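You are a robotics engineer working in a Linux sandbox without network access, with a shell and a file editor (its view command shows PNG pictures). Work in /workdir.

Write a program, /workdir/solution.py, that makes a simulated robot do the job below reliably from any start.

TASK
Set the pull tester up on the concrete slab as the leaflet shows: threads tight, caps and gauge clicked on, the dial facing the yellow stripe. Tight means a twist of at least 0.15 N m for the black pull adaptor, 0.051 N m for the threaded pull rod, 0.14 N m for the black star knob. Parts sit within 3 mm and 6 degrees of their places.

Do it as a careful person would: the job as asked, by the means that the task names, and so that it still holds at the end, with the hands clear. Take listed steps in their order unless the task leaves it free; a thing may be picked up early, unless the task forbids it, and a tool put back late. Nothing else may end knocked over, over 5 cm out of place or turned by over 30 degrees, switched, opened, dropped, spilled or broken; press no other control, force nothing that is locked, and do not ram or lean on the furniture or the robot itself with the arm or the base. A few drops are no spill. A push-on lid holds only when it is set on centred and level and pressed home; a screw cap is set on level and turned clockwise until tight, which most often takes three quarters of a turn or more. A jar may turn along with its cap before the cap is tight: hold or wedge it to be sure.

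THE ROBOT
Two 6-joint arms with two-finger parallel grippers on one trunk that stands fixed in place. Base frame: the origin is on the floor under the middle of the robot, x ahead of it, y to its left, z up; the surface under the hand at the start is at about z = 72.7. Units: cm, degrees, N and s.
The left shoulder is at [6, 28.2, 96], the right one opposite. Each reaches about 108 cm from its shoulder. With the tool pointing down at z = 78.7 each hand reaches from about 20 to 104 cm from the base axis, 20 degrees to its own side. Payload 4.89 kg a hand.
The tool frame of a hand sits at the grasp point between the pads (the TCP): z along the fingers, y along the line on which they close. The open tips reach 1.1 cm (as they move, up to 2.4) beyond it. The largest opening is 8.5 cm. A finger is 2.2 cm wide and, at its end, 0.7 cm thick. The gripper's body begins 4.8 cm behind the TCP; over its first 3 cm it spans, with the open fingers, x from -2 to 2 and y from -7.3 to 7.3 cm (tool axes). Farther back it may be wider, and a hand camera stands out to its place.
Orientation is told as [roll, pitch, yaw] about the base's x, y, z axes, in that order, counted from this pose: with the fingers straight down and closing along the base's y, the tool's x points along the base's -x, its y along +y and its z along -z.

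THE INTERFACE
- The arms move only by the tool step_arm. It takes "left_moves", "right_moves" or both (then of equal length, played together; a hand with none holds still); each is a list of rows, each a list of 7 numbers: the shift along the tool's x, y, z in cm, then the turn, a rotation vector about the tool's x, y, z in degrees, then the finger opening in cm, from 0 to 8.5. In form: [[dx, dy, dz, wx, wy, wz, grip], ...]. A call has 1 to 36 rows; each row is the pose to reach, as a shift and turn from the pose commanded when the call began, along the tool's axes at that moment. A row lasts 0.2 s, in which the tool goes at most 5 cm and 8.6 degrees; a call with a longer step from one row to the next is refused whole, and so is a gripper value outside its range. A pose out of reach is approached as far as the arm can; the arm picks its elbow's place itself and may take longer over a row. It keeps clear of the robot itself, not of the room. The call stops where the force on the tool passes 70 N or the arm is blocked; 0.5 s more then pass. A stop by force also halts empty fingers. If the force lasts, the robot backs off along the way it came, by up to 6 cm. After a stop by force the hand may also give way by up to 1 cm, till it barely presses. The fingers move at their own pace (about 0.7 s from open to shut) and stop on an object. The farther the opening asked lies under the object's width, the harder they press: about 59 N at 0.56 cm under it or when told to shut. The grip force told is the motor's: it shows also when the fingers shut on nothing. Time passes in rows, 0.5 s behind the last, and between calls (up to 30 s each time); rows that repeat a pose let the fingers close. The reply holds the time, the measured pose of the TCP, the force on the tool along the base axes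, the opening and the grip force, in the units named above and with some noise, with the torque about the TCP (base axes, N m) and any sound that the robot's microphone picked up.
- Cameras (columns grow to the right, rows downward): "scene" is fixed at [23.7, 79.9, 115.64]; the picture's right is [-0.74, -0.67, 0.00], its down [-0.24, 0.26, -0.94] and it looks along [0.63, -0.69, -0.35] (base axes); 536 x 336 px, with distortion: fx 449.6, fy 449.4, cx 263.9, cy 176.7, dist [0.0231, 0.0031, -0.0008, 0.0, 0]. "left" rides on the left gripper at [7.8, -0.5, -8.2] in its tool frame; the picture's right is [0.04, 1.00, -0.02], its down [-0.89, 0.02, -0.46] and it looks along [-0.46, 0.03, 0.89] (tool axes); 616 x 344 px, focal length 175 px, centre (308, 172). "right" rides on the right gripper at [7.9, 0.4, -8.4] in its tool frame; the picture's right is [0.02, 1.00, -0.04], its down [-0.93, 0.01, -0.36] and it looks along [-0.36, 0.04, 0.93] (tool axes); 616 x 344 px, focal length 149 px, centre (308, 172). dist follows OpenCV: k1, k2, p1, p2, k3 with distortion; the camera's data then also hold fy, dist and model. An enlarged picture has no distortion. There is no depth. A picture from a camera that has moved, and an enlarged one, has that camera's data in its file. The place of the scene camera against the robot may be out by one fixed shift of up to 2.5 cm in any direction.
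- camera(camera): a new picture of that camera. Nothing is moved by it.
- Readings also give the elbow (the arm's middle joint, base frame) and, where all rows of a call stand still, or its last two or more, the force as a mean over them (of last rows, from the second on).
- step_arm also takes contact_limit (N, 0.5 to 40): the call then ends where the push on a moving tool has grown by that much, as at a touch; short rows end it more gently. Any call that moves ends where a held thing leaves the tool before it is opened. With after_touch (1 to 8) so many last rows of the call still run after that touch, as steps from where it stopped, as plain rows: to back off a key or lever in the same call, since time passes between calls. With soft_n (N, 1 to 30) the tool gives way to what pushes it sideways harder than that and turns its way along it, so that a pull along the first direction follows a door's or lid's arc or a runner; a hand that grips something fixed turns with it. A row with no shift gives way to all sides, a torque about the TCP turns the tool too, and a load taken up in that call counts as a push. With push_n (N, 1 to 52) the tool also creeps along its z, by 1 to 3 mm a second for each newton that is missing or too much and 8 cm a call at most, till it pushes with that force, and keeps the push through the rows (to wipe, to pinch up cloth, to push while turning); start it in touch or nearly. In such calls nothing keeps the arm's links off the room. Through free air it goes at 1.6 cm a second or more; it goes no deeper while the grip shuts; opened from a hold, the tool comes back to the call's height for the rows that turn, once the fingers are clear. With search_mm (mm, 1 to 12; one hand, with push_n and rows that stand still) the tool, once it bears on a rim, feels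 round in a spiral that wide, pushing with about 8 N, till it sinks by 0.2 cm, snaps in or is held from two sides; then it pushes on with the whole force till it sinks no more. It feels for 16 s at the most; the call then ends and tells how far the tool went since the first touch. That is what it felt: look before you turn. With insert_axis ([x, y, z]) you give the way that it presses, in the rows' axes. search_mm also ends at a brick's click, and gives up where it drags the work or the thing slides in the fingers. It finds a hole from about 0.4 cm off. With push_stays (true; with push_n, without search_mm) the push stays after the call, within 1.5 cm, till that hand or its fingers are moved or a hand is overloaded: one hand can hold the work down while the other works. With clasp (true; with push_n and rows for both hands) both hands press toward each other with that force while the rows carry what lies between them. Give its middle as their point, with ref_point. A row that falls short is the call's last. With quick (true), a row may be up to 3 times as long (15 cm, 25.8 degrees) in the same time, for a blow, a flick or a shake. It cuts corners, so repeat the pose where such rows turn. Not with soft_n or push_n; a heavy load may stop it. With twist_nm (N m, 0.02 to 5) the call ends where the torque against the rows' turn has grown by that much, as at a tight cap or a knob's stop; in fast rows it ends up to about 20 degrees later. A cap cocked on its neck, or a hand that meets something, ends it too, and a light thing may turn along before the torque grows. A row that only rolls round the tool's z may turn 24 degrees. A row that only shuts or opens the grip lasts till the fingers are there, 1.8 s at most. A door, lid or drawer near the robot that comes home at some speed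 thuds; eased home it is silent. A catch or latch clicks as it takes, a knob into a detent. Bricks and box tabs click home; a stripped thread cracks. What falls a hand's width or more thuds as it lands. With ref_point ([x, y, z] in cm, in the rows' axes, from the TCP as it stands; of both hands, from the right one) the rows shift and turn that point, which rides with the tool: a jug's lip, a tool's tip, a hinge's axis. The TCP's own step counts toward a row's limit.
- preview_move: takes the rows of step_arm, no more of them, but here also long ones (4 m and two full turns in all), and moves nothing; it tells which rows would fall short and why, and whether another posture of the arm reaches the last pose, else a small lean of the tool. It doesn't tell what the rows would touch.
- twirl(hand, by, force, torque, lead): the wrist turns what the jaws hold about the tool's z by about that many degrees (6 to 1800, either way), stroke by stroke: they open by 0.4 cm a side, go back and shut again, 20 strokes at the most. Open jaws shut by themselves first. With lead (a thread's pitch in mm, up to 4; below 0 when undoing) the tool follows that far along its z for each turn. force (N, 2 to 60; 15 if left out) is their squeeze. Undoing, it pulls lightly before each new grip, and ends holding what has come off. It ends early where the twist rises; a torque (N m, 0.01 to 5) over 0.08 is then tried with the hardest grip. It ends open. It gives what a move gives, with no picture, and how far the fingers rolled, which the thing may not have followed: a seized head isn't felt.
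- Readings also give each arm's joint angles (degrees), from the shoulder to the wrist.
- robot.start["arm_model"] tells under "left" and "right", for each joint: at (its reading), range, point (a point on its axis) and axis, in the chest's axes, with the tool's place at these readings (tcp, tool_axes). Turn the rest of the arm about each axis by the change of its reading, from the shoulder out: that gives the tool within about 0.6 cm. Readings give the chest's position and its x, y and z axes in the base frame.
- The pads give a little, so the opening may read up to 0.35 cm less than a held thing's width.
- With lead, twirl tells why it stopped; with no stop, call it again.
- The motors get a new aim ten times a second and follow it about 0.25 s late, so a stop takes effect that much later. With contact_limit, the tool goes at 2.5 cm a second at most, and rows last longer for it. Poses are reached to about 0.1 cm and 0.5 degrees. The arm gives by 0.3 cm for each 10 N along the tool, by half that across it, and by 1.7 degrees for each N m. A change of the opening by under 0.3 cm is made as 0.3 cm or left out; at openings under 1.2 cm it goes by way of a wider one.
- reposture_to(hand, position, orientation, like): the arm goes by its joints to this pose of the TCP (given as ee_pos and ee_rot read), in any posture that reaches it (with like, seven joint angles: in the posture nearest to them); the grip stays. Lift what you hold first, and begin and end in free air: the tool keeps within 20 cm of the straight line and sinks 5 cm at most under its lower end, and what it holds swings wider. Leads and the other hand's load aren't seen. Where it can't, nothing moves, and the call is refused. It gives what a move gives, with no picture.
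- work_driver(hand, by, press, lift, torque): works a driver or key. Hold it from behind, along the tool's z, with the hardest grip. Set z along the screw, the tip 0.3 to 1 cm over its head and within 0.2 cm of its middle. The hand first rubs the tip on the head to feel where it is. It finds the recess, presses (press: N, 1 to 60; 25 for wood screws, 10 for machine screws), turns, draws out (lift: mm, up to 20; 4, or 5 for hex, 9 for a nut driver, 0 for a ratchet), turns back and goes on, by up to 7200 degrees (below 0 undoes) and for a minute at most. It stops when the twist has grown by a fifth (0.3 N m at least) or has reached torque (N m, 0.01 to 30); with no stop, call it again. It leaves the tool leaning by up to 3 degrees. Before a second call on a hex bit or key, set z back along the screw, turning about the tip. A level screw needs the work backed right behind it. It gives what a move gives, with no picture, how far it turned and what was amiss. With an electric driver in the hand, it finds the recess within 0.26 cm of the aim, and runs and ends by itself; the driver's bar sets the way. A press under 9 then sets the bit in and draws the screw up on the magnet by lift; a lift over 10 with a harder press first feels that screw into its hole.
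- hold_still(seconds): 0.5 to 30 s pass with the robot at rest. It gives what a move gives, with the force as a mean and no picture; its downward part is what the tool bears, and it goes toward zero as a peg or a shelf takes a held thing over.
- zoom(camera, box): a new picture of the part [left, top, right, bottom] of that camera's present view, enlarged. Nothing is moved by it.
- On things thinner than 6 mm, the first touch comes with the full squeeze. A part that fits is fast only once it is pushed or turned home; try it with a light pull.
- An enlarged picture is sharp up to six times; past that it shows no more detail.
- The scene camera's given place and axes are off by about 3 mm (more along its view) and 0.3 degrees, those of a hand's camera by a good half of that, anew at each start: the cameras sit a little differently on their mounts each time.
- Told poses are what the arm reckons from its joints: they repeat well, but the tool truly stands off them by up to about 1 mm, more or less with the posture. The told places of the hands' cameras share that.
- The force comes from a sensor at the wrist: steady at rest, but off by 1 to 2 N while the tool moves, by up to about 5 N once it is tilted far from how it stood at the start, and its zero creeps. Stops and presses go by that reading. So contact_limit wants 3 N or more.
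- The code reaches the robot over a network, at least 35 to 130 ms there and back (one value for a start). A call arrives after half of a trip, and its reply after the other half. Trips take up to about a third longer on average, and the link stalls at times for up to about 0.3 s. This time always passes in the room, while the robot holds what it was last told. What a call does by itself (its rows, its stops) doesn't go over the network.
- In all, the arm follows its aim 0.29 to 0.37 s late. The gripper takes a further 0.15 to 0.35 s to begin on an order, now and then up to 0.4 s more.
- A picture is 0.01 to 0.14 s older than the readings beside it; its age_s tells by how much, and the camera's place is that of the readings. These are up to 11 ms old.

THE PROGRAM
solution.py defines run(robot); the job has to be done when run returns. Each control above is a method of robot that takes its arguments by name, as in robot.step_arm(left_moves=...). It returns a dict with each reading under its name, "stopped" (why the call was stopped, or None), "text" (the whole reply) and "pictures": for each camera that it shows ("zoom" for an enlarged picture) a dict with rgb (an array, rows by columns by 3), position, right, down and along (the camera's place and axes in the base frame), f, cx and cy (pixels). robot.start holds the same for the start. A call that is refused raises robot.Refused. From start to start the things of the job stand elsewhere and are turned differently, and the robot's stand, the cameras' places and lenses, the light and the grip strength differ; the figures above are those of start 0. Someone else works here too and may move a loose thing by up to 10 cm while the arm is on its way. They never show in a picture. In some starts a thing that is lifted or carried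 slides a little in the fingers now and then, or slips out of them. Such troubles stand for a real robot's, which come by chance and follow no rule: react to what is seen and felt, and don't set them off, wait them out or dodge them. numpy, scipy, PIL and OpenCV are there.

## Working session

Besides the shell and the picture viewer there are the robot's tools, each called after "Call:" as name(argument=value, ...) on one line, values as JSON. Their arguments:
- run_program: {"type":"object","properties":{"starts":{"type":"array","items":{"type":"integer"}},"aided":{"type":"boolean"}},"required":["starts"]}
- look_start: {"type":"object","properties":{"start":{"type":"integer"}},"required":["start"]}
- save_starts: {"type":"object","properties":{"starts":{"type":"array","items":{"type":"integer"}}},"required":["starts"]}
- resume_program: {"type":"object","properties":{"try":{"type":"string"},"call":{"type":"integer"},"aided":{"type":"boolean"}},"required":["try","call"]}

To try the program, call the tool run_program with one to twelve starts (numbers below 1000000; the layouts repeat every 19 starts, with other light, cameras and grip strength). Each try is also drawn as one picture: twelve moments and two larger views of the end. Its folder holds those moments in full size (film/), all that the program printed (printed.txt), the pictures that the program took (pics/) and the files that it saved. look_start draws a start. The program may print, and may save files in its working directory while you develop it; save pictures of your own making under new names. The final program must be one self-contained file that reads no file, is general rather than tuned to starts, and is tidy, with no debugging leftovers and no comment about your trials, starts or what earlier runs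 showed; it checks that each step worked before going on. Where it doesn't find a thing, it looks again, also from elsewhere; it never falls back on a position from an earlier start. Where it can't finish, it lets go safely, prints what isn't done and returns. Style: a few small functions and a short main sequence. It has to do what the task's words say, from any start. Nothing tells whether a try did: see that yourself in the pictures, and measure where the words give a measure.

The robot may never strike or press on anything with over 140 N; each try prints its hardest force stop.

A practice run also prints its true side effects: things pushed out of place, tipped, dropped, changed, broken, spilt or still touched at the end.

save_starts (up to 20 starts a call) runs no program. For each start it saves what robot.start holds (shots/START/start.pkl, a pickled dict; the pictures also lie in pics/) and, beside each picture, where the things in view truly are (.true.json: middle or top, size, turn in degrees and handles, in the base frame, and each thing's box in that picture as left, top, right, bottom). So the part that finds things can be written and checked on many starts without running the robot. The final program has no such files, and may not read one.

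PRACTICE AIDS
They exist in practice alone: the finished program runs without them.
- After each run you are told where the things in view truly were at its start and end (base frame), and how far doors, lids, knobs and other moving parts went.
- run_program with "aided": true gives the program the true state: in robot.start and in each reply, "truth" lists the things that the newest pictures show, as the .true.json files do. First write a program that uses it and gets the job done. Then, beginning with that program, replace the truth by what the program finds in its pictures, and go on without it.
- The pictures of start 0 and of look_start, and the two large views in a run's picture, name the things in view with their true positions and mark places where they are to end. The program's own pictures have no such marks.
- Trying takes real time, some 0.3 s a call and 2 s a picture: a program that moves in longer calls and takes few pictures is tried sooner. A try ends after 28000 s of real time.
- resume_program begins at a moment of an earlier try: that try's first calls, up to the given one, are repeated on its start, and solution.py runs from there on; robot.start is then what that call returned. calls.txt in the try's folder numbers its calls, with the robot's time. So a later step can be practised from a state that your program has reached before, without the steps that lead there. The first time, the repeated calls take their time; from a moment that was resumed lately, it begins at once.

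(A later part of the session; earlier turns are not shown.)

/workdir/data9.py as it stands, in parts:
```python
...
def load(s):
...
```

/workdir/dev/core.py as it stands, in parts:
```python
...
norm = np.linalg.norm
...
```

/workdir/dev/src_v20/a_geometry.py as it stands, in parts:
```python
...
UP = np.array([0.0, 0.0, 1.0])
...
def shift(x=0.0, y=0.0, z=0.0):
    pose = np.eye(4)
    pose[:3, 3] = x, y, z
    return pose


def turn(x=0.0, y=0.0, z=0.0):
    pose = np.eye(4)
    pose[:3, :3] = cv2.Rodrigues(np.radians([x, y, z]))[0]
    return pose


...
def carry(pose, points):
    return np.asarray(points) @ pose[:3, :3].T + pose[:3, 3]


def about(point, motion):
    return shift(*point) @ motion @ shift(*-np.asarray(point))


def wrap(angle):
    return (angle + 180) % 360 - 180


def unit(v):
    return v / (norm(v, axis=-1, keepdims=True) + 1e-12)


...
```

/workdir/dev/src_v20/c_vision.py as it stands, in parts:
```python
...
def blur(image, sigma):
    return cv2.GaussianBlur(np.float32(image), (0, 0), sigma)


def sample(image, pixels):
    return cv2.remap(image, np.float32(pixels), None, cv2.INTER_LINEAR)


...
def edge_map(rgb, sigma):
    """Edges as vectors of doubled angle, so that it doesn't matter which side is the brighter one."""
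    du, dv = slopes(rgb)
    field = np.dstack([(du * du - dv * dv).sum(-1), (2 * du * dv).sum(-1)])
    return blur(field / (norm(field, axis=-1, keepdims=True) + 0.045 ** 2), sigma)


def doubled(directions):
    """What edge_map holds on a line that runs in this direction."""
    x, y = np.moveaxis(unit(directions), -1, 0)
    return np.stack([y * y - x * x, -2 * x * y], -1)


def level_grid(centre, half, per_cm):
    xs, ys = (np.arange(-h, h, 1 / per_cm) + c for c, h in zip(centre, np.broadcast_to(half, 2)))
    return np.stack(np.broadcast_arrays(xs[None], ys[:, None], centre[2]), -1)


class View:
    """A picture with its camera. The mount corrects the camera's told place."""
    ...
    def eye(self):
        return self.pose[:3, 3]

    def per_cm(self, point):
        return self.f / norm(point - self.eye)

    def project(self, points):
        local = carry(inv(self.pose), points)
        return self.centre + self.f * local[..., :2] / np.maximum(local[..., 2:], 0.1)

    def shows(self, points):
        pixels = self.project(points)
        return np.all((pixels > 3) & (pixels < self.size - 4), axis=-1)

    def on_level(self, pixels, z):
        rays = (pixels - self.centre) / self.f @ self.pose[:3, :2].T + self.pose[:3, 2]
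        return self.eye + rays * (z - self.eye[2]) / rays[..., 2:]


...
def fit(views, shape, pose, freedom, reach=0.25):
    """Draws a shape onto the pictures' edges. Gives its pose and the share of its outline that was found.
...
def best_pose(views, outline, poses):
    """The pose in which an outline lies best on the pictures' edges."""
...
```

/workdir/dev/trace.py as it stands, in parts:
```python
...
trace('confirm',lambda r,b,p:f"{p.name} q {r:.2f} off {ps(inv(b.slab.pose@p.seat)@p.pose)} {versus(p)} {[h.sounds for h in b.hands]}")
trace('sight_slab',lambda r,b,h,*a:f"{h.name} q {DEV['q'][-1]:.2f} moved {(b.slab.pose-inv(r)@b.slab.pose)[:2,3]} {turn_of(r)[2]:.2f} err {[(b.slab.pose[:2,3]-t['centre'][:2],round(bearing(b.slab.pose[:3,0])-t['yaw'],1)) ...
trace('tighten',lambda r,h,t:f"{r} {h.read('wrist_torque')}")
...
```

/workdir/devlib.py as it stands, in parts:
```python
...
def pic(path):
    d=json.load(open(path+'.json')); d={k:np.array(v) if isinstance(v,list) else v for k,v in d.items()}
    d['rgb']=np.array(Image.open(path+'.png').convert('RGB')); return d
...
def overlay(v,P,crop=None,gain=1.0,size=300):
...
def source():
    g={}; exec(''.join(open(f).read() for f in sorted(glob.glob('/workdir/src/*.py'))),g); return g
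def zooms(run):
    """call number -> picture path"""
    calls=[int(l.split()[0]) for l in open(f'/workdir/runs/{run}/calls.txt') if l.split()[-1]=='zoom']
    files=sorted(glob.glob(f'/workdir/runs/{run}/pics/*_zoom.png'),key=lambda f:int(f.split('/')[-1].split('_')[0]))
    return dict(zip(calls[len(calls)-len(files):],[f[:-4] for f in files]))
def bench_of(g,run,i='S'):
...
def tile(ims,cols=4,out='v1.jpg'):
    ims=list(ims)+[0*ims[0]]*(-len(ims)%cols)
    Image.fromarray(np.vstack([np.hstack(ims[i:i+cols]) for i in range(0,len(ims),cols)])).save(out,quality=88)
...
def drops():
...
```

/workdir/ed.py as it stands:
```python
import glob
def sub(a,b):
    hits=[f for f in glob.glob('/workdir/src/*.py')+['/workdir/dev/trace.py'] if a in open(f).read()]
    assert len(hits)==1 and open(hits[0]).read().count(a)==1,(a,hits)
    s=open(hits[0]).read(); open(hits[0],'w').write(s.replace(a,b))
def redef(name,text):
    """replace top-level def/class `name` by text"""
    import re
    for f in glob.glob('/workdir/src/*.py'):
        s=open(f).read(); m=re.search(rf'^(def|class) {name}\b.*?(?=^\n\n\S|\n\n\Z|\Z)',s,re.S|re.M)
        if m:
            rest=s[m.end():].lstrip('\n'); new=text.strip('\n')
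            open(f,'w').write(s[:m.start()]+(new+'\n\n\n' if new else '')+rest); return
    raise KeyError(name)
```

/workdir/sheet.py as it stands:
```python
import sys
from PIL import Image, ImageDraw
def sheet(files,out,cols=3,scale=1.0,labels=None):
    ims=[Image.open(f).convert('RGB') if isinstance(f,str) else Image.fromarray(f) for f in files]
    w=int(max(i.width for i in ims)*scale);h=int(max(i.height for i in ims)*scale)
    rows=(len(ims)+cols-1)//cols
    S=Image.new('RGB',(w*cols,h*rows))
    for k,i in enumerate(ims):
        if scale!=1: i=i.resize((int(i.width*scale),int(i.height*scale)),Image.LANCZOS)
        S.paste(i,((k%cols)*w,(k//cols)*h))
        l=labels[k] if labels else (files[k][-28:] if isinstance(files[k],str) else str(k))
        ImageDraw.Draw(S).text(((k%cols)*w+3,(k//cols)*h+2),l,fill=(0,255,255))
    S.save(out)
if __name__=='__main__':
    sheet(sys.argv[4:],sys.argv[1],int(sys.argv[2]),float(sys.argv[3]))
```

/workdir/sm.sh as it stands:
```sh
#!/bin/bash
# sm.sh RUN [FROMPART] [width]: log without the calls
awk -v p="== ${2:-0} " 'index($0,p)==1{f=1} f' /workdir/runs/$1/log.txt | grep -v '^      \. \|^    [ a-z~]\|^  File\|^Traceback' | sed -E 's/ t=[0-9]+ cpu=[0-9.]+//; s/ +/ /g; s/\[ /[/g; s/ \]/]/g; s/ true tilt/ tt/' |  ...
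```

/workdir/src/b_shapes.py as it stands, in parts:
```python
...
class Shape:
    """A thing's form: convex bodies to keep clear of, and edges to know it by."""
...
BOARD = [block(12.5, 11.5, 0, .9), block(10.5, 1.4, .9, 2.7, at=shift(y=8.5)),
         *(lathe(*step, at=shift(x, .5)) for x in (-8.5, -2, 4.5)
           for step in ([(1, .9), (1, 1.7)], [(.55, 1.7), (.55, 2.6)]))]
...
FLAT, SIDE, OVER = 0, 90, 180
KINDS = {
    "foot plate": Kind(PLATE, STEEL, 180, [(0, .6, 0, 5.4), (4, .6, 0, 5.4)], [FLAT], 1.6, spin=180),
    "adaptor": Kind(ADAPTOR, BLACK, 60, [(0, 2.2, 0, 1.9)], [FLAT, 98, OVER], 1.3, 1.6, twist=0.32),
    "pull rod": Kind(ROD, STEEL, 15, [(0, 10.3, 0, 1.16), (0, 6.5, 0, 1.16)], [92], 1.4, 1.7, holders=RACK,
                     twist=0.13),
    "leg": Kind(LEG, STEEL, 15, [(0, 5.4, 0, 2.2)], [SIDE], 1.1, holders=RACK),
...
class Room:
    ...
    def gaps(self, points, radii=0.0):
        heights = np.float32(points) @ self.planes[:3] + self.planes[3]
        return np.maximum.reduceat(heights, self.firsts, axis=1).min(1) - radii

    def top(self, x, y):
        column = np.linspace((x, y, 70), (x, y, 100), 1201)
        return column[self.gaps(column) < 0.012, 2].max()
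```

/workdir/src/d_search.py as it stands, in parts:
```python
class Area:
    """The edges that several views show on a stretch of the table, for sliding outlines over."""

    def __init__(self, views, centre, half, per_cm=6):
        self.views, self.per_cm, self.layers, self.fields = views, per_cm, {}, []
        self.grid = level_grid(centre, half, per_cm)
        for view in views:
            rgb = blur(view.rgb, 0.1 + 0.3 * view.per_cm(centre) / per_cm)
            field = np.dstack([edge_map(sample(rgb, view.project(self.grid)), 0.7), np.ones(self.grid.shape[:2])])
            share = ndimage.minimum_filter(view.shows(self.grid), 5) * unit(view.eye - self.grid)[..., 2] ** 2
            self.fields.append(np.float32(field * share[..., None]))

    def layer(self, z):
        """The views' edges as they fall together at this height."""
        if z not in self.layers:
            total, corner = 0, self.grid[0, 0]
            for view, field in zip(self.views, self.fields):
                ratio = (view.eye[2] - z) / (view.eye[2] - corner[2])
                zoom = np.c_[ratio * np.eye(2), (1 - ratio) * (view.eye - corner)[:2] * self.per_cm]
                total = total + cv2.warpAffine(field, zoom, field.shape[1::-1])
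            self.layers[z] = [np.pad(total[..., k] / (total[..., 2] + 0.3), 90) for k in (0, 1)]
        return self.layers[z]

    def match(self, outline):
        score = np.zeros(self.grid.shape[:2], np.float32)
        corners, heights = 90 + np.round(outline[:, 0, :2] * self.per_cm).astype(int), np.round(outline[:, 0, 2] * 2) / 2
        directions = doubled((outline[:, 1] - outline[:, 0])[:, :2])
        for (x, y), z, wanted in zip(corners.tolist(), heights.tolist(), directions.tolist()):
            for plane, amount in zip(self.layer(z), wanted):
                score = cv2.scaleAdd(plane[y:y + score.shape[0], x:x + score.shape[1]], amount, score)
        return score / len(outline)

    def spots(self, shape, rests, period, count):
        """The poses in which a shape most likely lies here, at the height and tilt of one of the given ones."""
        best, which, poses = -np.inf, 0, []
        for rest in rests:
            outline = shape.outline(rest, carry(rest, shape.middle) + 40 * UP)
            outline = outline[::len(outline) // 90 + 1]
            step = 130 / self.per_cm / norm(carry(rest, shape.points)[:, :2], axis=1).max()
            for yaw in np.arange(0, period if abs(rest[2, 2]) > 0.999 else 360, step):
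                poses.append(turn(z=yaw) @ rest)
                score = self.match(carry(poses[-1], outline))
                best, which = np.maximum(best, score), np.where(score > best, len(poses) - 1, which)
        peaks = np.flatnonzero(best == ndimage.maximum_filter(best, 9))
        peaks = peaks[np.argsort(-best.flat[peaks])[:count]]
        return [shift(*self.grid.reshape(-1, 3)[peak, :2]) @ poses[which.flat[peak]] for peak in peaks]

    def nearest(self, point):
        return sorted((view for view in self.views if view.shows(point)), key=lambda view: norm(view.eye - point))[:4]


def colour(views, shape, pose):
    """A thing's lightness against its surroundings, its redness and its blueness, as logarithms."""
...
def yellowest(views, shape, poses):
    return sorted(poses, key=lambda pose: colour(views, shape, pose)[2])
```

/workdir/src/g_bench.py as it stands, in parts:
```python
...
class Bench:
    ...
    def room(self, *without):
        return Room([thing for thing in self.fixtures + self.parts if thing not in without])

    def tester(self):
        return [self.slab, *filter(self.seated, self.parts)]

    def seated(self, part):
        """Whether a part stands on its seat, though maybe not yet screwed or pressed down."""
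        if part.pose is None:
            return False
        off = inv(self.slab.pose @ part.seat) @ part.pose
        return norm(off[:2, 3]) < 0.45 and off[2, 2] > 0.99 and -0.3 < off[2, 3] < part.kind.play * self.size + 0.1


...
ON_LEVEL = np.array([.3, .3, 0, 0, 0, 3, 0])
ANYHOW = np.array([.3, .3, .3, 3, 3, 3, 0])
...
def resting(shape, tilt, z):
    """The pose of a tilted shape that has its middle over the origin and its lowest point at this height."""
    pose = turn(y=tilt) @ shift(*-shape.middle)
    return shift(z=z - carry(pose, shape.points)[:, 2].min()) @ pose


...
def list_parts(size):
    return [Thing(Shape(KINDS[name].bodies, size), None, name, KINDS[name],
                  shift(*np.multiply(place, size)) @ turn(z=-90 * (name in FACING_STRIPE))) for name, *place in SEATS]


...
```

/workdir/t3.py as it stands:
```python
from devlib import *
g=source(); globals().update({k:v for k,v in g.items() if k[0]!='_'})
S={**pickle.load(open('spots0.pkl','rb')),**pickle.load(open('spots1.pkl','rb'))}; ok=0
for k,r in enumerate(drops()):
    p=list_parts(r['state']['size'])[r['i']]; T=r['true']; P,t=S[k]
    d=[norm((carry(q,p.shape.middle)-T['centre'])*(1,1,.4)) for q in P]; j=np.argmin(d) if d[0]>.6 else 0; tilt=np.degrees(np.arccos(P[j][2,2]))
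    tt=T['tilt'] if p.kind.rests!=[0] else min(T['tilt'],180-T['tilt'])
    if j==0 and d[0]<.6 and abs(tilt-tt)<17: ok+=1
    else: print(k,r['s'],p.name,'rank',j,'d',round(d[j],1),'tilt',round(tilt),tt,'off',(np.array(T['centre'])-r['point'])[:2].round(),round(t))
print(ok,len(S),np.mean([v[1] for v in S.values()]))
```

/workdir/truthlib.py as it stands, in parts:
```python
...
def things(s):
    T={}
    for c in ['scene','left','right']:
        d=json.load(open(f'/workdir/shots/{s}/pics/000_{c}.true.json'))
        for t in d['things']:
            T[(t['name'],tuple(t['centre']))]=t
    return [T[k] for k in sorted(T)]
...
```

View /workdir/v1.jpg

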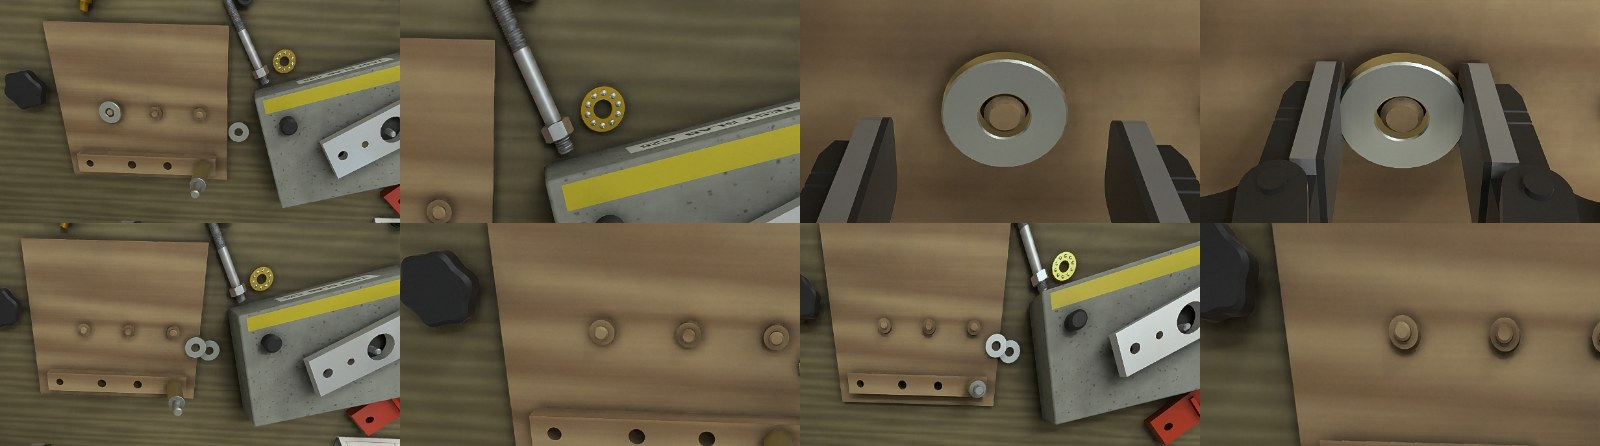

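```bash
cd /workdir && python3 - <<'E'
from ed import *
redef('Area','''
class Area:
    """The edges that several views show on a stretch of the table, less those of known things."""

    def __init__(self, views, centre, half, per_cm=6, known=()):
        self.views, self.per_cm, self.layers, self.fields = views, per_cm, {}, []
        self.grid, self.margin = level_grid(centre, half, per_cm), int(max(90, 10 * per_cm))
        for view in views:
            pixels, fresh = view.project(self.grid), np.ones(self.grid.shape[:2], np.uint8)
            for thing in known:
                outline = view.project(carry(thing.pose, thing.shape.outline(thing.pose, view.eye)[:, 0]))
                for x, y, _ in (view.on_level(outline, centre[2]) - self.grid[0, 0]) * per_cm:
                    cv2.circle(fresh, (round(x), round(y)), round(0.35 * per_cm), 0, -1)
            edges = edge_map(sample(blur(view.rgb, 0.1 + 0.3 * view.per_cm(centre) / per_cm), pixels), 0.7)
            share = ndimage.minimum_filter(view.shows(self.grid), 5) * unit(view.eye - self.grid)[..., 2] ** 2
            self.fields.append(np.float32(np.dstack([edges * fresh[..., None], np.ones_like(fresh)]) * share[..., None]))

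    def layer(self, z):
        """The views' edges as they fall together at this height."""
        if z not in self.layers:
            total, corner = 0, self.grid[0, 0]
            for view, field in zip(self.views, self.fields):
                ratio = (view.eye[2] - z) / (view.eye[2] - corner[2])
                zoom = np.c_[ratio * np.eye(2), (1 - ratio) * (view.eye - corner)[:2] * self.per_cm]
                total = total + cv2.warpAffine(field, zoom, field.shape[1::-1])
            self.layers[z] = [np.pad(total[..., k] / (total[..., 2] + 0.3), self.margin) for k in (0, 1)]
        return self.layers[z]

    def match(self, outline):
        """For each place, how well the outline lies on edges there."""
        score, runs = np.zeros(self.grid.shape[:2], np.float32), (outline[:, 1] - outline[:, 0])[:, :2]
        corners, heights = self.margin + np.round(outline[:, 0, :2] * self.per_cm), np.round(outline[:, 0, 2] * 2) / 2
        for (x, y), z, wanted in zip(np.int32(corners).tolist(), heights.tolist(), doubled(runs).tolist()):
            for plane, amount in zip(self.layer(z), wanted):
                score = cv2.scaleAdd(plane[y:y + score.shape[0], x:x + score.shape[1]], amount, score)
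        return score / len(outline)

    def spots(self, shape, rests, period, count):
        """The poses in which a shape most likely lies here, at the height and tilt of one of the given ones."""
        best, which, poses = -np.inf, 0, []
        for rest in rests:
            outline = carry(rest, shape.outline(rest, carry(rest, shape.middle) + 40 * UP))
            outline = outline[abs(unit(outline[:, 1] - outline[:, 0])[:, 2]) < 0.9]
            length = len(np.unique(np.round(outline[:, 0, :2] * 2), axis=0))
            outline = outline[::len(outline) // 90 + 1]
            step = 130 / self.per_cm / norm(outline[:, 0, :2], axis=1).max()
            for yaw in np.arange(0, period if abs(rest[2, 2]) > 0.999 else 360, step):
                poses.append(turn(z=yaw) @ rest)
                score = self.match(carry(turn(z=yaw), outline)) * length ** POWER
                best, which = np.maximum(best, score), np.where(score > best, len(poses) - 1, which)
        peaks = np.flatnonzero(best == ndimage.maximum_filter(best, 9))
        peaks = peaks[np.argsort(-best.flat[peaks])[:count]]
        return [shift(*self.grid.reshape(-1, 3)[peak, :2]) @ poses[which.flat[peak]] for peak in peaks]

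    def nearest(self, point):
        return sorted((view for view in self.views if view.shows(point)), key=lambda view: norm(view.eye - point))[:4]


POWER = 0.5
''')
E
cat > t2.py <<'E'
from devlib import *
g=source(); globals().update({k:v for k,v in g.items() if k[0]!='_'})
cv2.setNumThreads(1)
def case(r):
    pickle.dump((0,r['state']),open(f"runs/{r['run']}/stateD{sys.argv[1]}.pkl",'wb')); b=bench_of(g,r['run'],'D'+sys.argv[1]); z=zooms(r['run']); b.board.shape=Shape(BOARD,b.size)
    m=b.hands[r['looks'][0][0]=='right'].mount
    return b,b.parts[r['i']],[View(pic(z[l[1]]),m) for l in r['looks']],[View(pic(z[l[2]]),m) for l in r['looks'] if l[2]!=l[1]]
if __name__=='__main__':
  out={}
  for k,r in enumerate(drops()):
    if k%2!=int(sys.argv[1]): continue
    b,p,V,Z=case(r); t=time.time(); c=np.r_[r['point'][:2],b.table]
    A=Area(V,c,(18,24),per_cm=5,known=[b.slab,b.board]+[o for o in b.parts if o.pose is not None])
    most=90 if p.kind.rests==[FLAT] else 345 if p.kind.period==360 else 180
    rests=[resting(p.shape,tilt,b.table+b.size*z) for tilt in range(0,most+1,15) for z in (0,1,6,7)]
    out[k]=(A.spots(p.shape,rests,p.kind.period,12),time.time()-t)
    pickle.dump(out,open(f'spots{sys.argv[1]}.pkl','wb'))
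E
export OMP_NUM_THREADS=1 OPENBLAS_NUM_THREADS=1; (python3 t2.py 0 & python3 t2.py 1; wait); python3 t3.py
```

```text
2 1 pull rod rank 2 d 0.2 tilt 90 92 off [13. 12.] 5
3 1 leg rank 1 d 0.1 tilt 90 90 off [-0. -2.] 4
5 1 bridge rank 0 d 0.1 tilt 180 0 off [-0.  2.] 10
6 1 cap rank 0 d 0.1 tilt 15 180 off [-3.  5.] 1
7 1 cap rank 1 d 0.3 tilt 15 0 off [-2.  1.] 1
9 1 washer rank 10 d 0.2 tilt 15 0 off [-0.  0.] 1
10 1 ball cage rank 2 d 0.2 tilt 0 0 off [ 0. -2.] 1
12 1 gauge rank 2 d 0.8 tilt 90 90 off [-2. -0.] 7
15 10 pull rod rank 3 d 0.3 tilt 45 44 off [ 1. -1.] 6
17 10 leg rank 1 d 0.1 tilt 90 90 off [4. 0.] 4
18 10 bridge rank 6 d 0.3 tilt 180 180 off [-16.  -6.] 11
21 10 load cell rank 2 d 0.4 tilt 15 27 off [-1. -2.] 11
23 10 ball cage rank 5 d 11.1 tilt 75 36 off [ 1. -1.] 1
26 11 adaptor rank 1 d 0.8 tilt 15 98 off [18. -6.] 2
32 11 washer rank 10 d 4.0 tilt 75 0 off [-0.  2.] 1
33 11 ball cage rank 0 d 4.6 tilt 75 25 off [ 1. -2.] 1
35 11 star knob rank 0 d 0.4 tilt 30 52 off [-0. -2.] 3
38 13 pull rod rank 0 d 1.1 tilt 135 92 off [3. 7.] 6
39 13 leg rank 1 d 7.2 tilt 90 0 off [ 0. -0.] 5
40 13 leg rank 6 d 6.9 tilt 90 0 off [-0. -0.] 5
45 13 washer rank 5 d 1.9 tilt 90 22 off [ 0. -0.] 1
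46 13 ball cage rank 5 d 2.1 tilt 90 0 off [-0. -0.] 1
47 13 washer rank 3 d 0.2 tilt 15 0 off [-0.  0.] 1
51 16 pull rod rank 1 d 0.1 tilt 90 92 off [2. 2.] 6
55 16 cap rank 1 d 0.1 tilt 30 90 off [-0. -0.] 1
56 16 cap rank 0 d 0.4 tilt 150 180 off [-2.  4.] 1
59 16 ball cage rank 11 d 3.5 tilt 75 36 off [0. 1.] 1
61 16 star knob rank 0 d 0.4 tilt 30 52 off [  3. -15.] 3
62 16 gauge rank 1 d 0.6 tilt 90 90 off [ 6. -6.] 7
64 2 adaptor rank 0 d 0.6 tilt 105 95 off [4. 2.] 2
65 2 pull rod rank 0 d 1.1 tilt 90 92 off [-3. -1.] 5
66 2 leg rank 5 d 1.0 tilt 90 100 off [-14. -10.] 4
69 2 cap rank 4 d 0.4 tilt 15 90 off [ 1. -6.] 1
72 2 washer rank 1 d 0.2 tilt 15 0 off [-0.  0.] 1
73 2 ball cage rank 8 d 5.2 tilt 90 0 off [-8. -9.] 1
74 2 washer rank 0 d 0.1 tilt 30 0 off [-0. -5.] 1
78 3 leg rank 11 d 9.0 tilt 105 0 off [0. 0.] 4
80 3 bridge rank 0 d 0.2 tilt 180 0 off [ 3. -2.] 8
81 3 cap rank 0 d 0.1 tilt 30 90 off [-9. -5.] 2
82 3 cap rank 0 d 0.2 tilt 30 0 off [-2. -1.] 1
84 3 washer rank 4 d 4.4 tilt 15 0 off [ 1. -4.] 1
85 3 ball cage rank 11 d 2.3 tilt 75 0 off [ 0. -0.] 1
86 3 washer rank 6 d 0.2 tilt 15 25 off [-1. -5.] 1
88 3 gauge rank 0 d 0.6 tilt 105 63 off [12. 16.] 6
90 4 adaptor rank 1 d 1.2 tilt 15 98 off [-13.   8.] 2
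91 4 pull rod rank 6 d 5.4 tilt 90 0 off [ 0. -0.] 6
92 4 leg rank 11 d 4.6 tilt 90 0 off [0. 0.] 5
93 4 leg rank 8 d 10.0 tilt 90 0 off [0. 0.] 4
95 4 cap rank 0 d 0.4 tilt 150 0 off [2. 2.] 1
96 4 cap rank 0 d 0.2 tilt 150 180 off [8. 3.] 1
99 4 ball cage rank 11 d 1.9 tilt 90 0 off [0. 0.] 1
100 4 washer rank 1 d 0.3 tilt 0 0 off [ 0. -0.] 1
101 4 star knob rank 0 d 0.2 tilt 150 90 off [3. 3.] 3
102 4 gauge rank 2 d 0.7 tilt 90 90 off [ 1. -6.] 8
105 6 pull rod rank 3 d 0.1 tilt 90 92 off [-6. -3.] 6
106 6 leg rank 1 d 0.6 tilt 90 90 off [-9. -4.] 4
107 6 leg rank 0 d 0.7 tilt 90 94 off [-13.  -6.] 4
109 6 cap rank 0 d 0.2 tilt 15 90 off [ -3. -18.] 1
111 6 washer rank 11 d 3.7 tilt 90 0 off [-0.  0.] 1
112 6 ball cage rank 4 d 0.0 tilt 0 0 off [ 4. -6.] 1
113 6 washer rank 5 d 0.3 tilt 30 22 off [ 4. -4.] 1
116 7 pull rod rank 9 d 12.1 tilt 90 92 off [-16.   4.] 5
117 7 leg rank 8 d 35.8 tilt 135 90 off [ 37. -16.] 4
118 7 leg rank 4 d 0.3 tilt 180 0 off [ 0. -0.] 4
121 7 cap rank 10 d 15.6 tilt 105 0 off [-22. -16.] 1
122 7 load cell rank 0 d 1.3 tilt 0 0 off [-3.  1.] 10
123 7 washer rank 7 d 4.5 tilt 75 0 off [ -1. -16.] 1
125 7 washer rank 8 d 5.6 tilt 75 0 off [ -1. -17.] 1
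126 7 star knob rank 11 d 14.0 tilt 15 0 off [ -1. -13.] 3
127 7 gauge rank 2 d 1.1 tilt 75 90 off [ 2. -1.] 7
58 128 3.9652346074581146
```

```bash
cd /workdir && python3 - <<'E'
from ed import *
sub('''            length = len(np.unique(np.round(outline[:, 0, :2] * 2), axis=0))
''','')
sub(" * length ** POWER","")
sub('''POWER = 0.5


''','')
redef('guesses','''
def guesses(bench, area, part, tilts):
    """Poses in which a part might be, each with whether that is a natural place of rest."""
    for place in part.kind.holders:
        yield bench.board.pose @ shift(*np.multiply(place, bench.size)), True
    floor = bench.room(part, *(other for other in bench.parts if not bench.seated(other)))
    tops = {round(carry(thing.pose, thing.shape.bodies[0])[..., 2].max(), 1)
            for thing in [bench.board, *bench.tester()] if thing.shape.bodies[0].shape[1] == 4}
    for tilt in tilts:
        natural = tilt in part.kind.rests
        rests = [resting(part.shape, tilt, z) for z in (bench.table, *tops)]
        for pose in area.spots(part.shape, rests, part.kind.period, 4 if natural else 1):
            if len(tilts) > 1:
                yield pose, False
            if natural:
                points = carry(pose, part.shape.points)
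                yield shift(z=floor.top(*points.mean(0)[:2]) - points[:, 2].min()) @ pose, True
''')
redef('refine','''
def refine(views, part, pose, freedom=ON_LEVEL):
    """Fits a part near a guess, trying it in all turns about the vertical."""
    shape = part.shape
    pose = fit(views, shape, pose, freedom)[0]
    pivot = pose[:3, 3] if part.kind.period == 360 else carry(pose, shape.middle)
    guesses, spins = [pose], [about(pivot, turn(z=yaw)) @ pose for yaw in range(0, 360, 3)]
    if part.kind.brass:
        guesses, spins = [], yellowest(views, Shape(shape.bodies[part.kind.brass]), spins)[:5]
    guesses.append(best_pose(views, shape.outline(pose, pivot + 99 * UP), spins))
    return max((fit(views, shape, guess, freedom) for guess in guesses), key=lambda result: result[1])
''')
redef('judge','''
def judge(views, room, part, pose, natural):
    """Refines a guess, and scores it by its edges, by its colour, and by whether it just touches something."""
    if natural:
        pose, score = refine(views, part, pose)
    else:
        pose, score = fit(views, part.shape, fit(views, part.shape, pose, 2 * ANYHOW)[0], ANYHOW)
        score -= 0.05 + 0.3 * max(abs(room.gaps(carry(pose, part.shape.points)).min()) - 0.2, 0)
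    leeway = np.add((.55, .15, .15), .3 * abs(part.kind.colour[1]))
    return pose, score - np.maximum(abs(colour(views, part.shape, pose) - part.kind.colour) - leeway, 0).sum()
''')
redef('search','''
def search(bench, area, part, tilts):
    """Sets a part's pose to the best match that no other part has a claim on, or to None."""
    others = [other for other in bench.parts if other is not part and other.pose is not None]
    part.pose, best, room = None, 0.36, bench.room(part)
    for pose, natural in list(guesses(bench, area, part, tilts)):
        middle = carry(pose, part.shape.middle)
        views = area.nearest(middle)
        if views and all(norm(other.middle - middle) > 1.7 for other in others):
            pose, score = judge(views, room, part, pose, natural)
            LOG.append((pose, score, natural))
            if score > best:
                part.pose, best = pose, score
    return best


LOG = []
''')
E
cat > t2.py <<'E'
from devlib import *
g=source(); globals().update({k:v for k,v in g.items() if k[0]!='_'})
cv2.setNumThreads(1)
def case(r):
    pickle.dump((0,r['state']),open(f"runs/{r['run']}/stateD{sys.argv[1]}.pkl",'wb')); b=bench_of(g,r['run'],'D'+sys.argv[1]); z=zooms(r['run']); b.board.shape=Shape(BOARD,b.size)
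    m=b.hands[r['looks'][0][0]=='right'].mount
    return b,b.parts[r['i']],[View(pic(z[l[1]]),m) for l in r['looks']],[View(pic(z[l[2]]),m) for l in r['looks'] if l[2]!=l[1]]
def tilts_of(p):
    most=75 if p.kind.rests==[FLAT] else 345 if p.kind.period==360 else 180
    return p.kind.rests+[t for t in range(0,most+1,15) if min(abs(wrap(t-r)) for r in p.kind.rests)>8]
if __name__=='__main__':
  out={}
  for k,r in enumerate(drops()):
    if k%2!=int(sys.argv[1]): continue
    b,p,V,Z=case(r); t=time.time(); c=np.r_[r['point'][:2],b.table]; known=[b.slab,b.board]+[o for o in b.parts if o.pose is not None]
    LOG.clear(); search(b,Area(V,c,(18,24),5,known),p,tilts_of(p)); L1=list(LOG)
    LOG.clear(); search(b,Area(Z,np.array(r['true']['centre'])+.3,p.shape.radius+2,40/(p.shape.radius+2),known),p,tilts_of(p))
    out[k]=(L1,list(LOG),time.time()-t)
    pickle.dump(out,open(f'spots{sys.argv[1]}.pkl','wb'))
E
cat > t3.py <<'E'
from devlib import *
g=source(); globals().update({k:v for k,v in g.items() if k[0]!='_'})
S={**pickle.load(open('spots0.pkl','rb')),**pickle.load(open('spots1.pkl','rb'))}; ok=[0,0]
for k,r in enumerate(drops()):
    if k not in S: continue
    p=list_parts(r['state']['size'])[r['i']]; T=r['true']; o=[]; good=[]
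    for L in S[k][:2]:
        if not L: o.append('none'); good.append(0); continue
        P,q,nat=max(L,key=lambda e:e[1]); d=norm(carry(P,p.shape.middle)-T['centre']); tilt=np.degrees(np.arccos(np.clip(P[2,2],-1,1)))
        tt=T['tilt'] if p.kind.rests!=[0] else min(T['tilt'],180-T['tilt'])
        good.append(q>.36 and (d<1.5 if not o else d<.45 and abs(tilt-tt)<10)); o.append('ok' if good[-1] else f"q{q:.2f} {'N' if nat else 'f'} d{d:.1f} t{tilt:.0f}")
    ok=np.add(ok,good)
    if not all(good): print(k,p.name,'tt',tt,(np.array(T['centre'])-r['point'])[:2].round().astype(int),'|',o[0],'|',o[1])
print(ok,len(S),np.mean([v[2] for v in S.values()]))
E
export OMP_NUM_THREADS=1 OPENBLAS_NUM_THREADS=1; (timeout 570 python3 t2.py 0 & timeout 570 python3 t2.py 1; wait); python3 t3.py
```

```text
Still running in the background as job /tmp/bash_jobs.1000/92626acb3d73 (pid 6007).
```

```bash
sleep 20; cat /tmp/bash_jobs.1000/92626acb3d73/stdout; tail -5 /tmp/bash_jobs.1000/92626acb3d73/stderr
```

```text
18 bridge tt 180 [-16  -6] | q0.34 N d7.0 t180 | ok
21 load cell tt 27 [-1 -2] | q0.33 N d0.8 t0 | q0.31 f d0.1 t27
23 ball cage tt 36 [ 1 -1] | q0.37 f d24.8 t61 | ok
24 washer tt 0 [ 0 -2] | ok | q0.70 f d0.7 t3
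26 adaptor tt 98 [18 -6] | q0.33 f d1.2 t21 | ok
38 pull rod tt 92 [3 7] | q0.33 N d1.0 t92 | q0.29 N d1.0 t92
52 leg tt 90 [-4 -7] | q0.34 N d0.1 t90 | ok
59 ball cage tt 36 [0 1] | q0.30 N d0.6 t0 | ok
61 star knob tt 52 [  3 -15] | q0.25 N d0.4 t0 | ok
65 pull rod tt 92 [-3 -1] | ok | q0.27 N d0.2 t92
66 leg tt 100 [-14 -10] | q0.22 N d16.3 t90 | ok
69 cap tt 90 [ 1 -6] | ok | q0.33 N d0.5 t0
86 washer tt 25 [-1 -5] | q0.82 N d10.8 t0 | ok
88 gauge tt 63 [12 16] | q0.32 N d1.1 t90 | q0.22 N d2.2 t90
90 adaptor tt 98 [-13   8] | q0.28 N d0.7 t0 | ok
[89 95] 101 10.784158982852897
```

```bash
cd /workdir && cat > t4.py <<'E'
import sys; ks=list(map(int,sys.argv[1:])); sys.argv=['',"0"]
from t2 import *
D=drops(); S={**pickle.load(open('spots0.pkl','rb')),**pickle.load(open('spots1.pkl','rb'))}
ims=[]
for k in ks:
    b,p,V,Z=case(D[k]); P=max(S[k][1],key=lambda e:e[1])[0]
    for v in (Z*4)[:4]: ims.append(overlay(v,carry(P,p.shape.outline(P,v.eye)[::2,0]),1.5,1.3,200))
tile(ims,8)
E
python3 t4.py 21 24 38 65 69 88
```

```text
(no output)
```

View /workdir/v1.jpg

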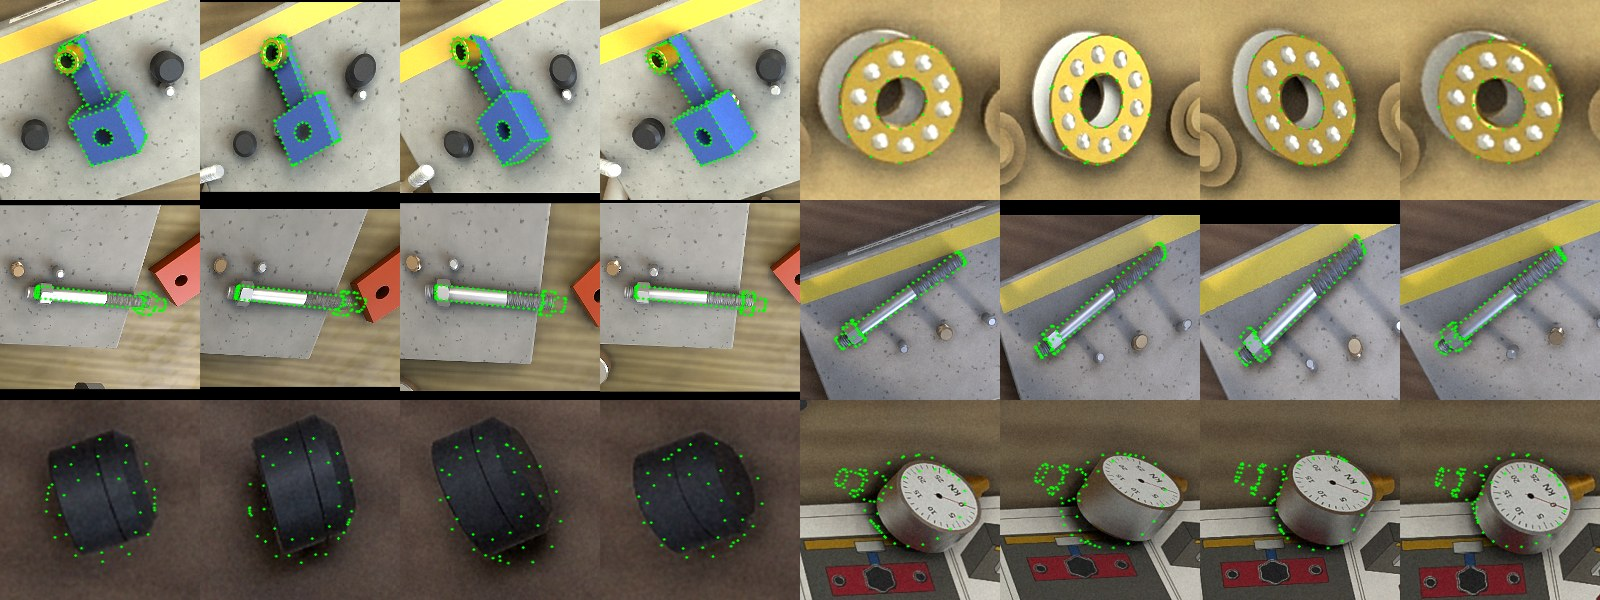

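```bash
cd /workdir && cat > t5.py <<'E'
import sys; ks=list(map(int,sys.argv[1:])); sys.argv=['',"0"]
from t2 import *
D=drops(); S={**pickle.load(open('spots0.pkl','rb')),**pickle.load(open('spots1.pkl','rb'))}
from collections import defaultdict
C=defaultdict(list)
for k in sorted(S):
    b,p,V,Z=case(D[k]); P,q,n=max(S[k][1],key=lambda e:e[1])
    if norm(carry(P,p.shape.middle)-D[k]['true']['centre'])<.45: C[p.name].append(np.r_[colour(V,p.shape,P),colour(Z,p.shape,P)[0],fit(Z,p.shape,P,ANYHOW/100,.05)[1],fit(V,p.shape,P,ANYHOW/100,.05)[1],q])
    if k in ks: print(k,[(round(q,2),n,int(np.degrees(np.arccos(np.clip(P[2,2],-1,1)))),round(norm(carry(P,p.shape.middle)-D[k]['true']['centre']),1)) for P,q,n in sorted(S[k][1],key=lambda e:-e[1])[:7]].__repr__().replace('np.float64','').replace('np.float32',''))
for k,v in C.items(): v=np.array(v); print(k,KINDS[k].colour,'\n  ',v.min(0).round(2),'\n  ',v.max(0).round(2))
E
python3 t5.py 69 55 81 38; python3 t4.py 55 81 2 51
```

```text
38 [((0.29), True, 92, (1.0)), ((0.23), True, 92, (1.2)), ((0.23), False, 88, (1.1)), ((0.18), True, 92, (4.7)), ((0.17), True, 92, (4.8)), ((0.16), False, 97, (4.8)), ((0.15), False, 90, (1.2))]
55 [((0.54), True, 90, (0.1)), ((0.5), False, 88, (0.1)), ((0.49), False, 87, (0.1)), ((0.49), False, 88, (0.1)), ((0.32), False, 6, (0.2)), ((0.32), True, 180, (0.3)), ((0.32), True, 0, (0.2))]
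69 [((0.33), True, 0, (0.5)), ((0.31), True, 90, (0.5)), ((0.31), True, 90, (0.2)), ((0.3), True, 180, (0.6)), ((0.29), True, 180, (0.4)), ((0.21), False, 10, (0.4)), ((0.2), False, 104, (0.3))]
81 [((0.57), False, 91, (0.2)), ((0.53), True, 90, (0.2)), ((0.33), True, 0, (0.3)), ((0.3), True, 180, (0.3)), ((0.29), False, 138, (0.2)), ((0.29), True, 0, (0.3)), ((0.27), True, 180, (0.3))]
foot plate (0.25, 0.05, -0.08) 
   [ 0.5  -0.06 -0.03  0.25  0.66  0.67  0.62] 
   [0.69 0.05 0.12 0.65 0.77 0.75 0.77]
adaptor (-0.8, 0.05, -0.05) 
   [-1.25 -0.05 -0.11 -1.13  0.32  0.34  0.43] 
   [-0.36  0.13  0.12 -0.41  0.68  0.68  0.68]
pull rod (0.25, 0.05, -0.08) 
   [ 0.03 -0.04 -0.13  0.    0.3   0.34  0.27] 
   [0.23 0.1  0.1  0.27 0.6  0.67 0.53]
leg (0.25, 0.05, -0.08) 
   [-0.06 -0.05 -0.13 -0.09  0.39  0.29  0.39] 
   [0.49 0.11 0.13 0.57 0.63 0.67 0.63]
bridge (-0.5, 1, 0) 
   [-0.91  0.66 -0.48 -0.87  0.56  0.55  0.62] 
   [-0.4   1.22  0.19 -0.15  0.76  0.73  0.79]
cap (-0.8, 0.05, -0.05) 
   [-0.84 -0.02 -0.06 -0.89  0.41  0.42  0.54] 
   [-0.31  0.1   0.08 -0.42  0.77  0.8   0.77]
load cell (-0.5, -0.3, 0.3) 
   [-0.47 -0.52  0.32 -0.49  0.57  0.6   0.31] 
   [-0.04 -0.18  0.56  0.04  0.72  0.72  0.71]
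washer (0.25, 0.05, -0.08) 
   [-0.17 -0.02 -0.12 -0.38  0.58  0.57  0.58] 
   [0.43 0.11 0.04 0.39 0.83 0.89 0.79]
ball cage (0.15, 0.22, -0.45) 
   [-0.16  0.19 -0.64 -0.29  0.67  0.57  0.56] 
   [ 0.15  0.29 -0.22  0.13  0.73  0.75  0.73]
gauge (0.25, 0.05, -0.08) 
   [ 0.31  0.05 -0.11  0.22  0.48  0.43  0.48] 
   [ 0.64  0.08 -0.02  0.77  0.61  0.59  0.56]
star knob (-0.8, 0.05, -0.05) 
   [-0.82 -0.02 -0.1  -0.9   0.44  0.52  0.44] 
   [-0.41  0.04  0.03 -0.48  0.67  0.75  0.67]
```

View /workdir/v1.jpg

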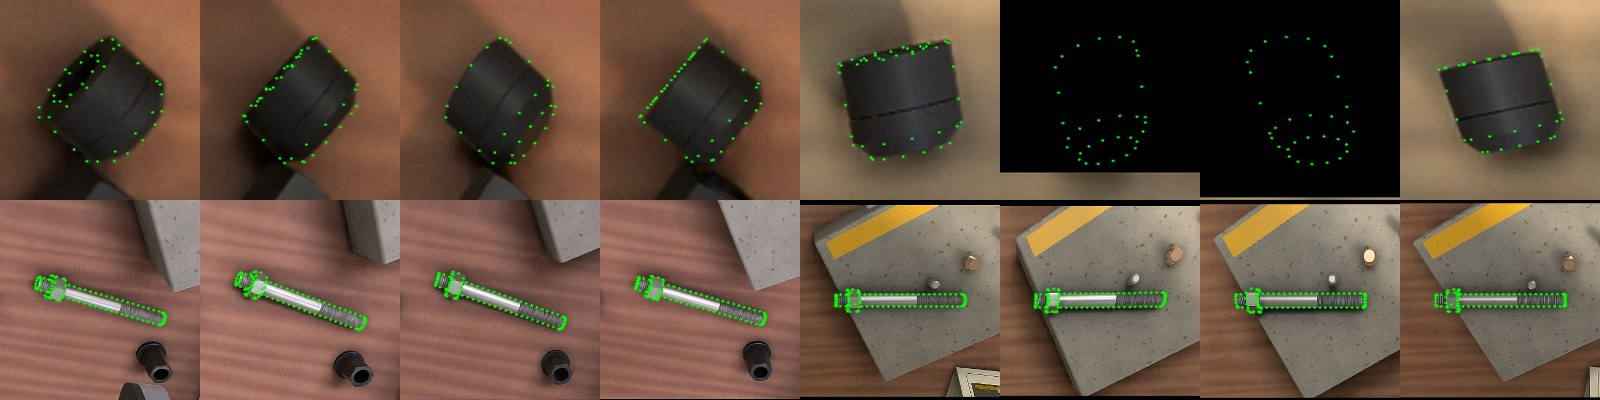

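```bash
cd /workdir && grep -l "!!" runs/0{14,15,16,17,18,19,20}*/log.txt | while read f; do echo $f; grep "!!" $f | grep -v "persist\|plan_relay" | cut -c1-110 | head -4; done; ls runs/020_start18; ./sm.sh 020_start18 0 150 | head -20; grep -h -i "moved\|someone" runs/0*/result* 2>/dev/null | head
```

```text
runs/017_start1/log.txt
  sight_slab !! the slab isn't where it was [129] fits [0.81 0.85 0.2 ]
runs/017_start16/log.txt
  sight_slab !! the slab isn't where it was [124] fits [0.81 0.83 0.25]
runs/017_start17/log.txt
  inspect !! it isn't where it was [140] fits [0.13 0.14 0.13]
  sight_slab !! the slab isn't where it was [162] fits [0.55 0.69 0.2 ]
runs/017_start3/log.txt
  sight_slab !! the slab isn't where it was [125] fits [0.73 0.8  0.15]
runs/017_start6/log.txt
  sight_slab !! the slab isn't where it was [129] fits [0.71 0.74 0.18]
runs/017_start7/log.txt
  sight_slab !! the slab isn't where it was [120] fits [0.63 0.82 0.23]
runs/019_start16/log.txt
runs/019_start3/log.txt
runs/019_start6/log.txt
runs/020_start0/log.txt
runs/020_start12/log.txt
runs/020_start13/log.txt
runs/020_start15/log.txt
runs/020_start18/log.txt
  inspect !! it isn't where it was [429] fits [0.01 0.01 0.01]
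runs/020_start5/log.txt
runs/020_start8/log.txt
runs/020_start9/log.txt
calls.txt
film
film.png
log.txt
pics
printed.txt
solution.py
state0.pkl
state1.pkl
state10.pkl
state11.pkl
state12.pkl
state13.pkl
state2.pkl
state3.pkl
state4.pkl
state5.pkl
state6.pkl
state7.pkl
state8.pkl
state9.pkl
stateS.pkl
truth.pkl
== 0 foot plate call 112 t=137.6
 plan_seating [112] foot plate left grasp [-3.69 0. 2.38] pick [36.03 25.51 76.38] yaw 85.3 tilt 0.0 put [57.86 7.97 81.93] yaw -49.1 tilt 0.0
 sight_slab [117] left q 0.53 moved [-0.04 0.03] 0.16 err [(([0.03, 0.11]), (0.0))]
 inspect [120] foot plate q [0.7 0.72 0.71] [36.26 29.15 74.] yaw 85.0 tilt 0.0 err [-0.04 -0.05 -0.05] tt 0
 slide_in_hand [128] foot plate q [0.7 0.72 0.51] SLID [0.02 0.04 0.04] [0. -0.13 0.05] err [-0.02 0.08 0.05] tt 0
 lower [130] True off [0.02 0.04 -0.03]
 sight_slab [133] left q 0.52 moved [0.01 -0.05] -0.15 err [(([0.04, 0.06]), (-0.1))]
 confirm [134] foot plate q 0.76 off [-0.03 0.04 0.04] yaw 0.1 tilt 0.0 err [0.04 0.11 0.04] tt 0 ['', '']
== 1 adaptor call 134 t=199.9
 plan_seating [134] adaptor left grasp [0. 0. 3.81] pick [32.58 6.94 77.81] yaw -25.0 tilt 0.0 put [60.24 5.16 83.35] yaw -19.1 tilt 0.0
 inspect [138] adaptor q [0.66 0.68 0.36] [32.56 6.94 74.] yaw 158.3 tilt 0.0 err [0.06 0.04 -0.02] tt 0
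 slide_in_hand [146] adaptor q [0.71 0.77 0.67] [0. 0. 0.] [0. 0. 0.] err [0.18 0.07 -0.15] tt 0
 lower [148] True off [0.02 0.01 0.7]
 tighten [199] True [-0.06 -0.06 0.28]
 sight_slab [202] left q 0.49 moved [0.01 0.] -0.00 err [(([0.04, 0.07]), (-0.1))]
 confirm [203] adaptor q 0.70 off [-0.01 0.02 -0.03] yaw 35.9 tilt 0.0 err [0.05 0.08 -0.01] tt 0 ['', '']
== 2 pull rod call 203 t=358.9
 plan_seating [203] pull rod right grasp [0. 0. 10.59] pick [57.17 -26.46 86.07] yaw 7.3 tilt 0.0 put [60.24 5.17 92.07] yaw 25.9 tilt 0.0
 sight_slab [208] right q 0.59 moved [0.05 -0.07] 0.13 err [(([0.09, -0.]), (-0.0))]
 inspect [212] pull rod q [0.56 0.56 0.37] [57.13 -26.48 75.48] yaw -97.9 tilt 0.0 err [0.03 0.02 0.01] tt 0
```

```bash
cd /workdir && ./sm.sh 020_start18 0 150 | grep -B4 -A6 '!!' | head -30
```

```text
 sight_slab [425] left q 0.55 moved [0.02 0.02] -0.03 err [(([0.06, 0.06]), (-0.3))]
 confirm [426] cap q 0.74 off [-0.01 -0.01 0.06] yaw 0.2 tilt 0.0 err [0.07 0.01 0.02] tt 0 ['heard: snap', '']
== 7 cap call 426 t=781.0
 plan_seating [426] cap left grasp [0. 0. 2.69] pick [38.63 -5.22 76.69] yaw -45.1 tilt 0.0 put [64.35 0.4 90.16] yaw -19.3 tilt 0.0
 inspect !! it isn't where it was [429] fits [0.01 0.01 0.01]
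The cap: it isn't where it was.
 search [443] cap q 0.72 [43.56 -9.5 74.] yaw -108.6 tilt 0.0 err [0.16 0.1 -0.02] tt 0
 plan_seating [443] cap right grasp [0. -0. 2.69] pick [43.56 -9.5 76.69] yaw 26.4 tilt 0.0 put [64.35 0.4 90.16] yaw -4.3 tilt 0.0
 sight_slab [446] right q 0.68 moved [0.07 -0.04] 0.33 err [(([0.13, 0.02]), (0.0))]
 inspect [449] cap q [0.74 0.75 0.6] [43.47 -9.59 74.] yaw -108.6 tilt 0.0 err [0.07 0.01 -0.02] tt 0
 slide_in_hand [457] cap q [0.85 0.83 0.75] [0. 0. 0.] [0. 0. 0.] err [0.04 -0.01 -0.09] tt 0
--
 slide_in_hand [797] gauge q [0.76 0.77 0.67] SLID [-0.09 0.02 0.05] [-0.02 -0.09 0.06] err [0.14 0.1 0.78] tt 180 (old)
 lower [799] False off [0.05 0.02 -0.66]
The gauge: it doesn't go onto its seat.
 search [813] gauge q 0.36 None TRUE [([36.6, -18.6, 75.4], 81), ([56.0, 1.3, 97.2], 180)]
 persist !! the gauge isn't in place [813] fits [0.18 0.18 0.19]
 _run(robot)
<run_path>.Trouble: the gauge isn't in place
END EXC Trouble("the gauge isn't in place")
```

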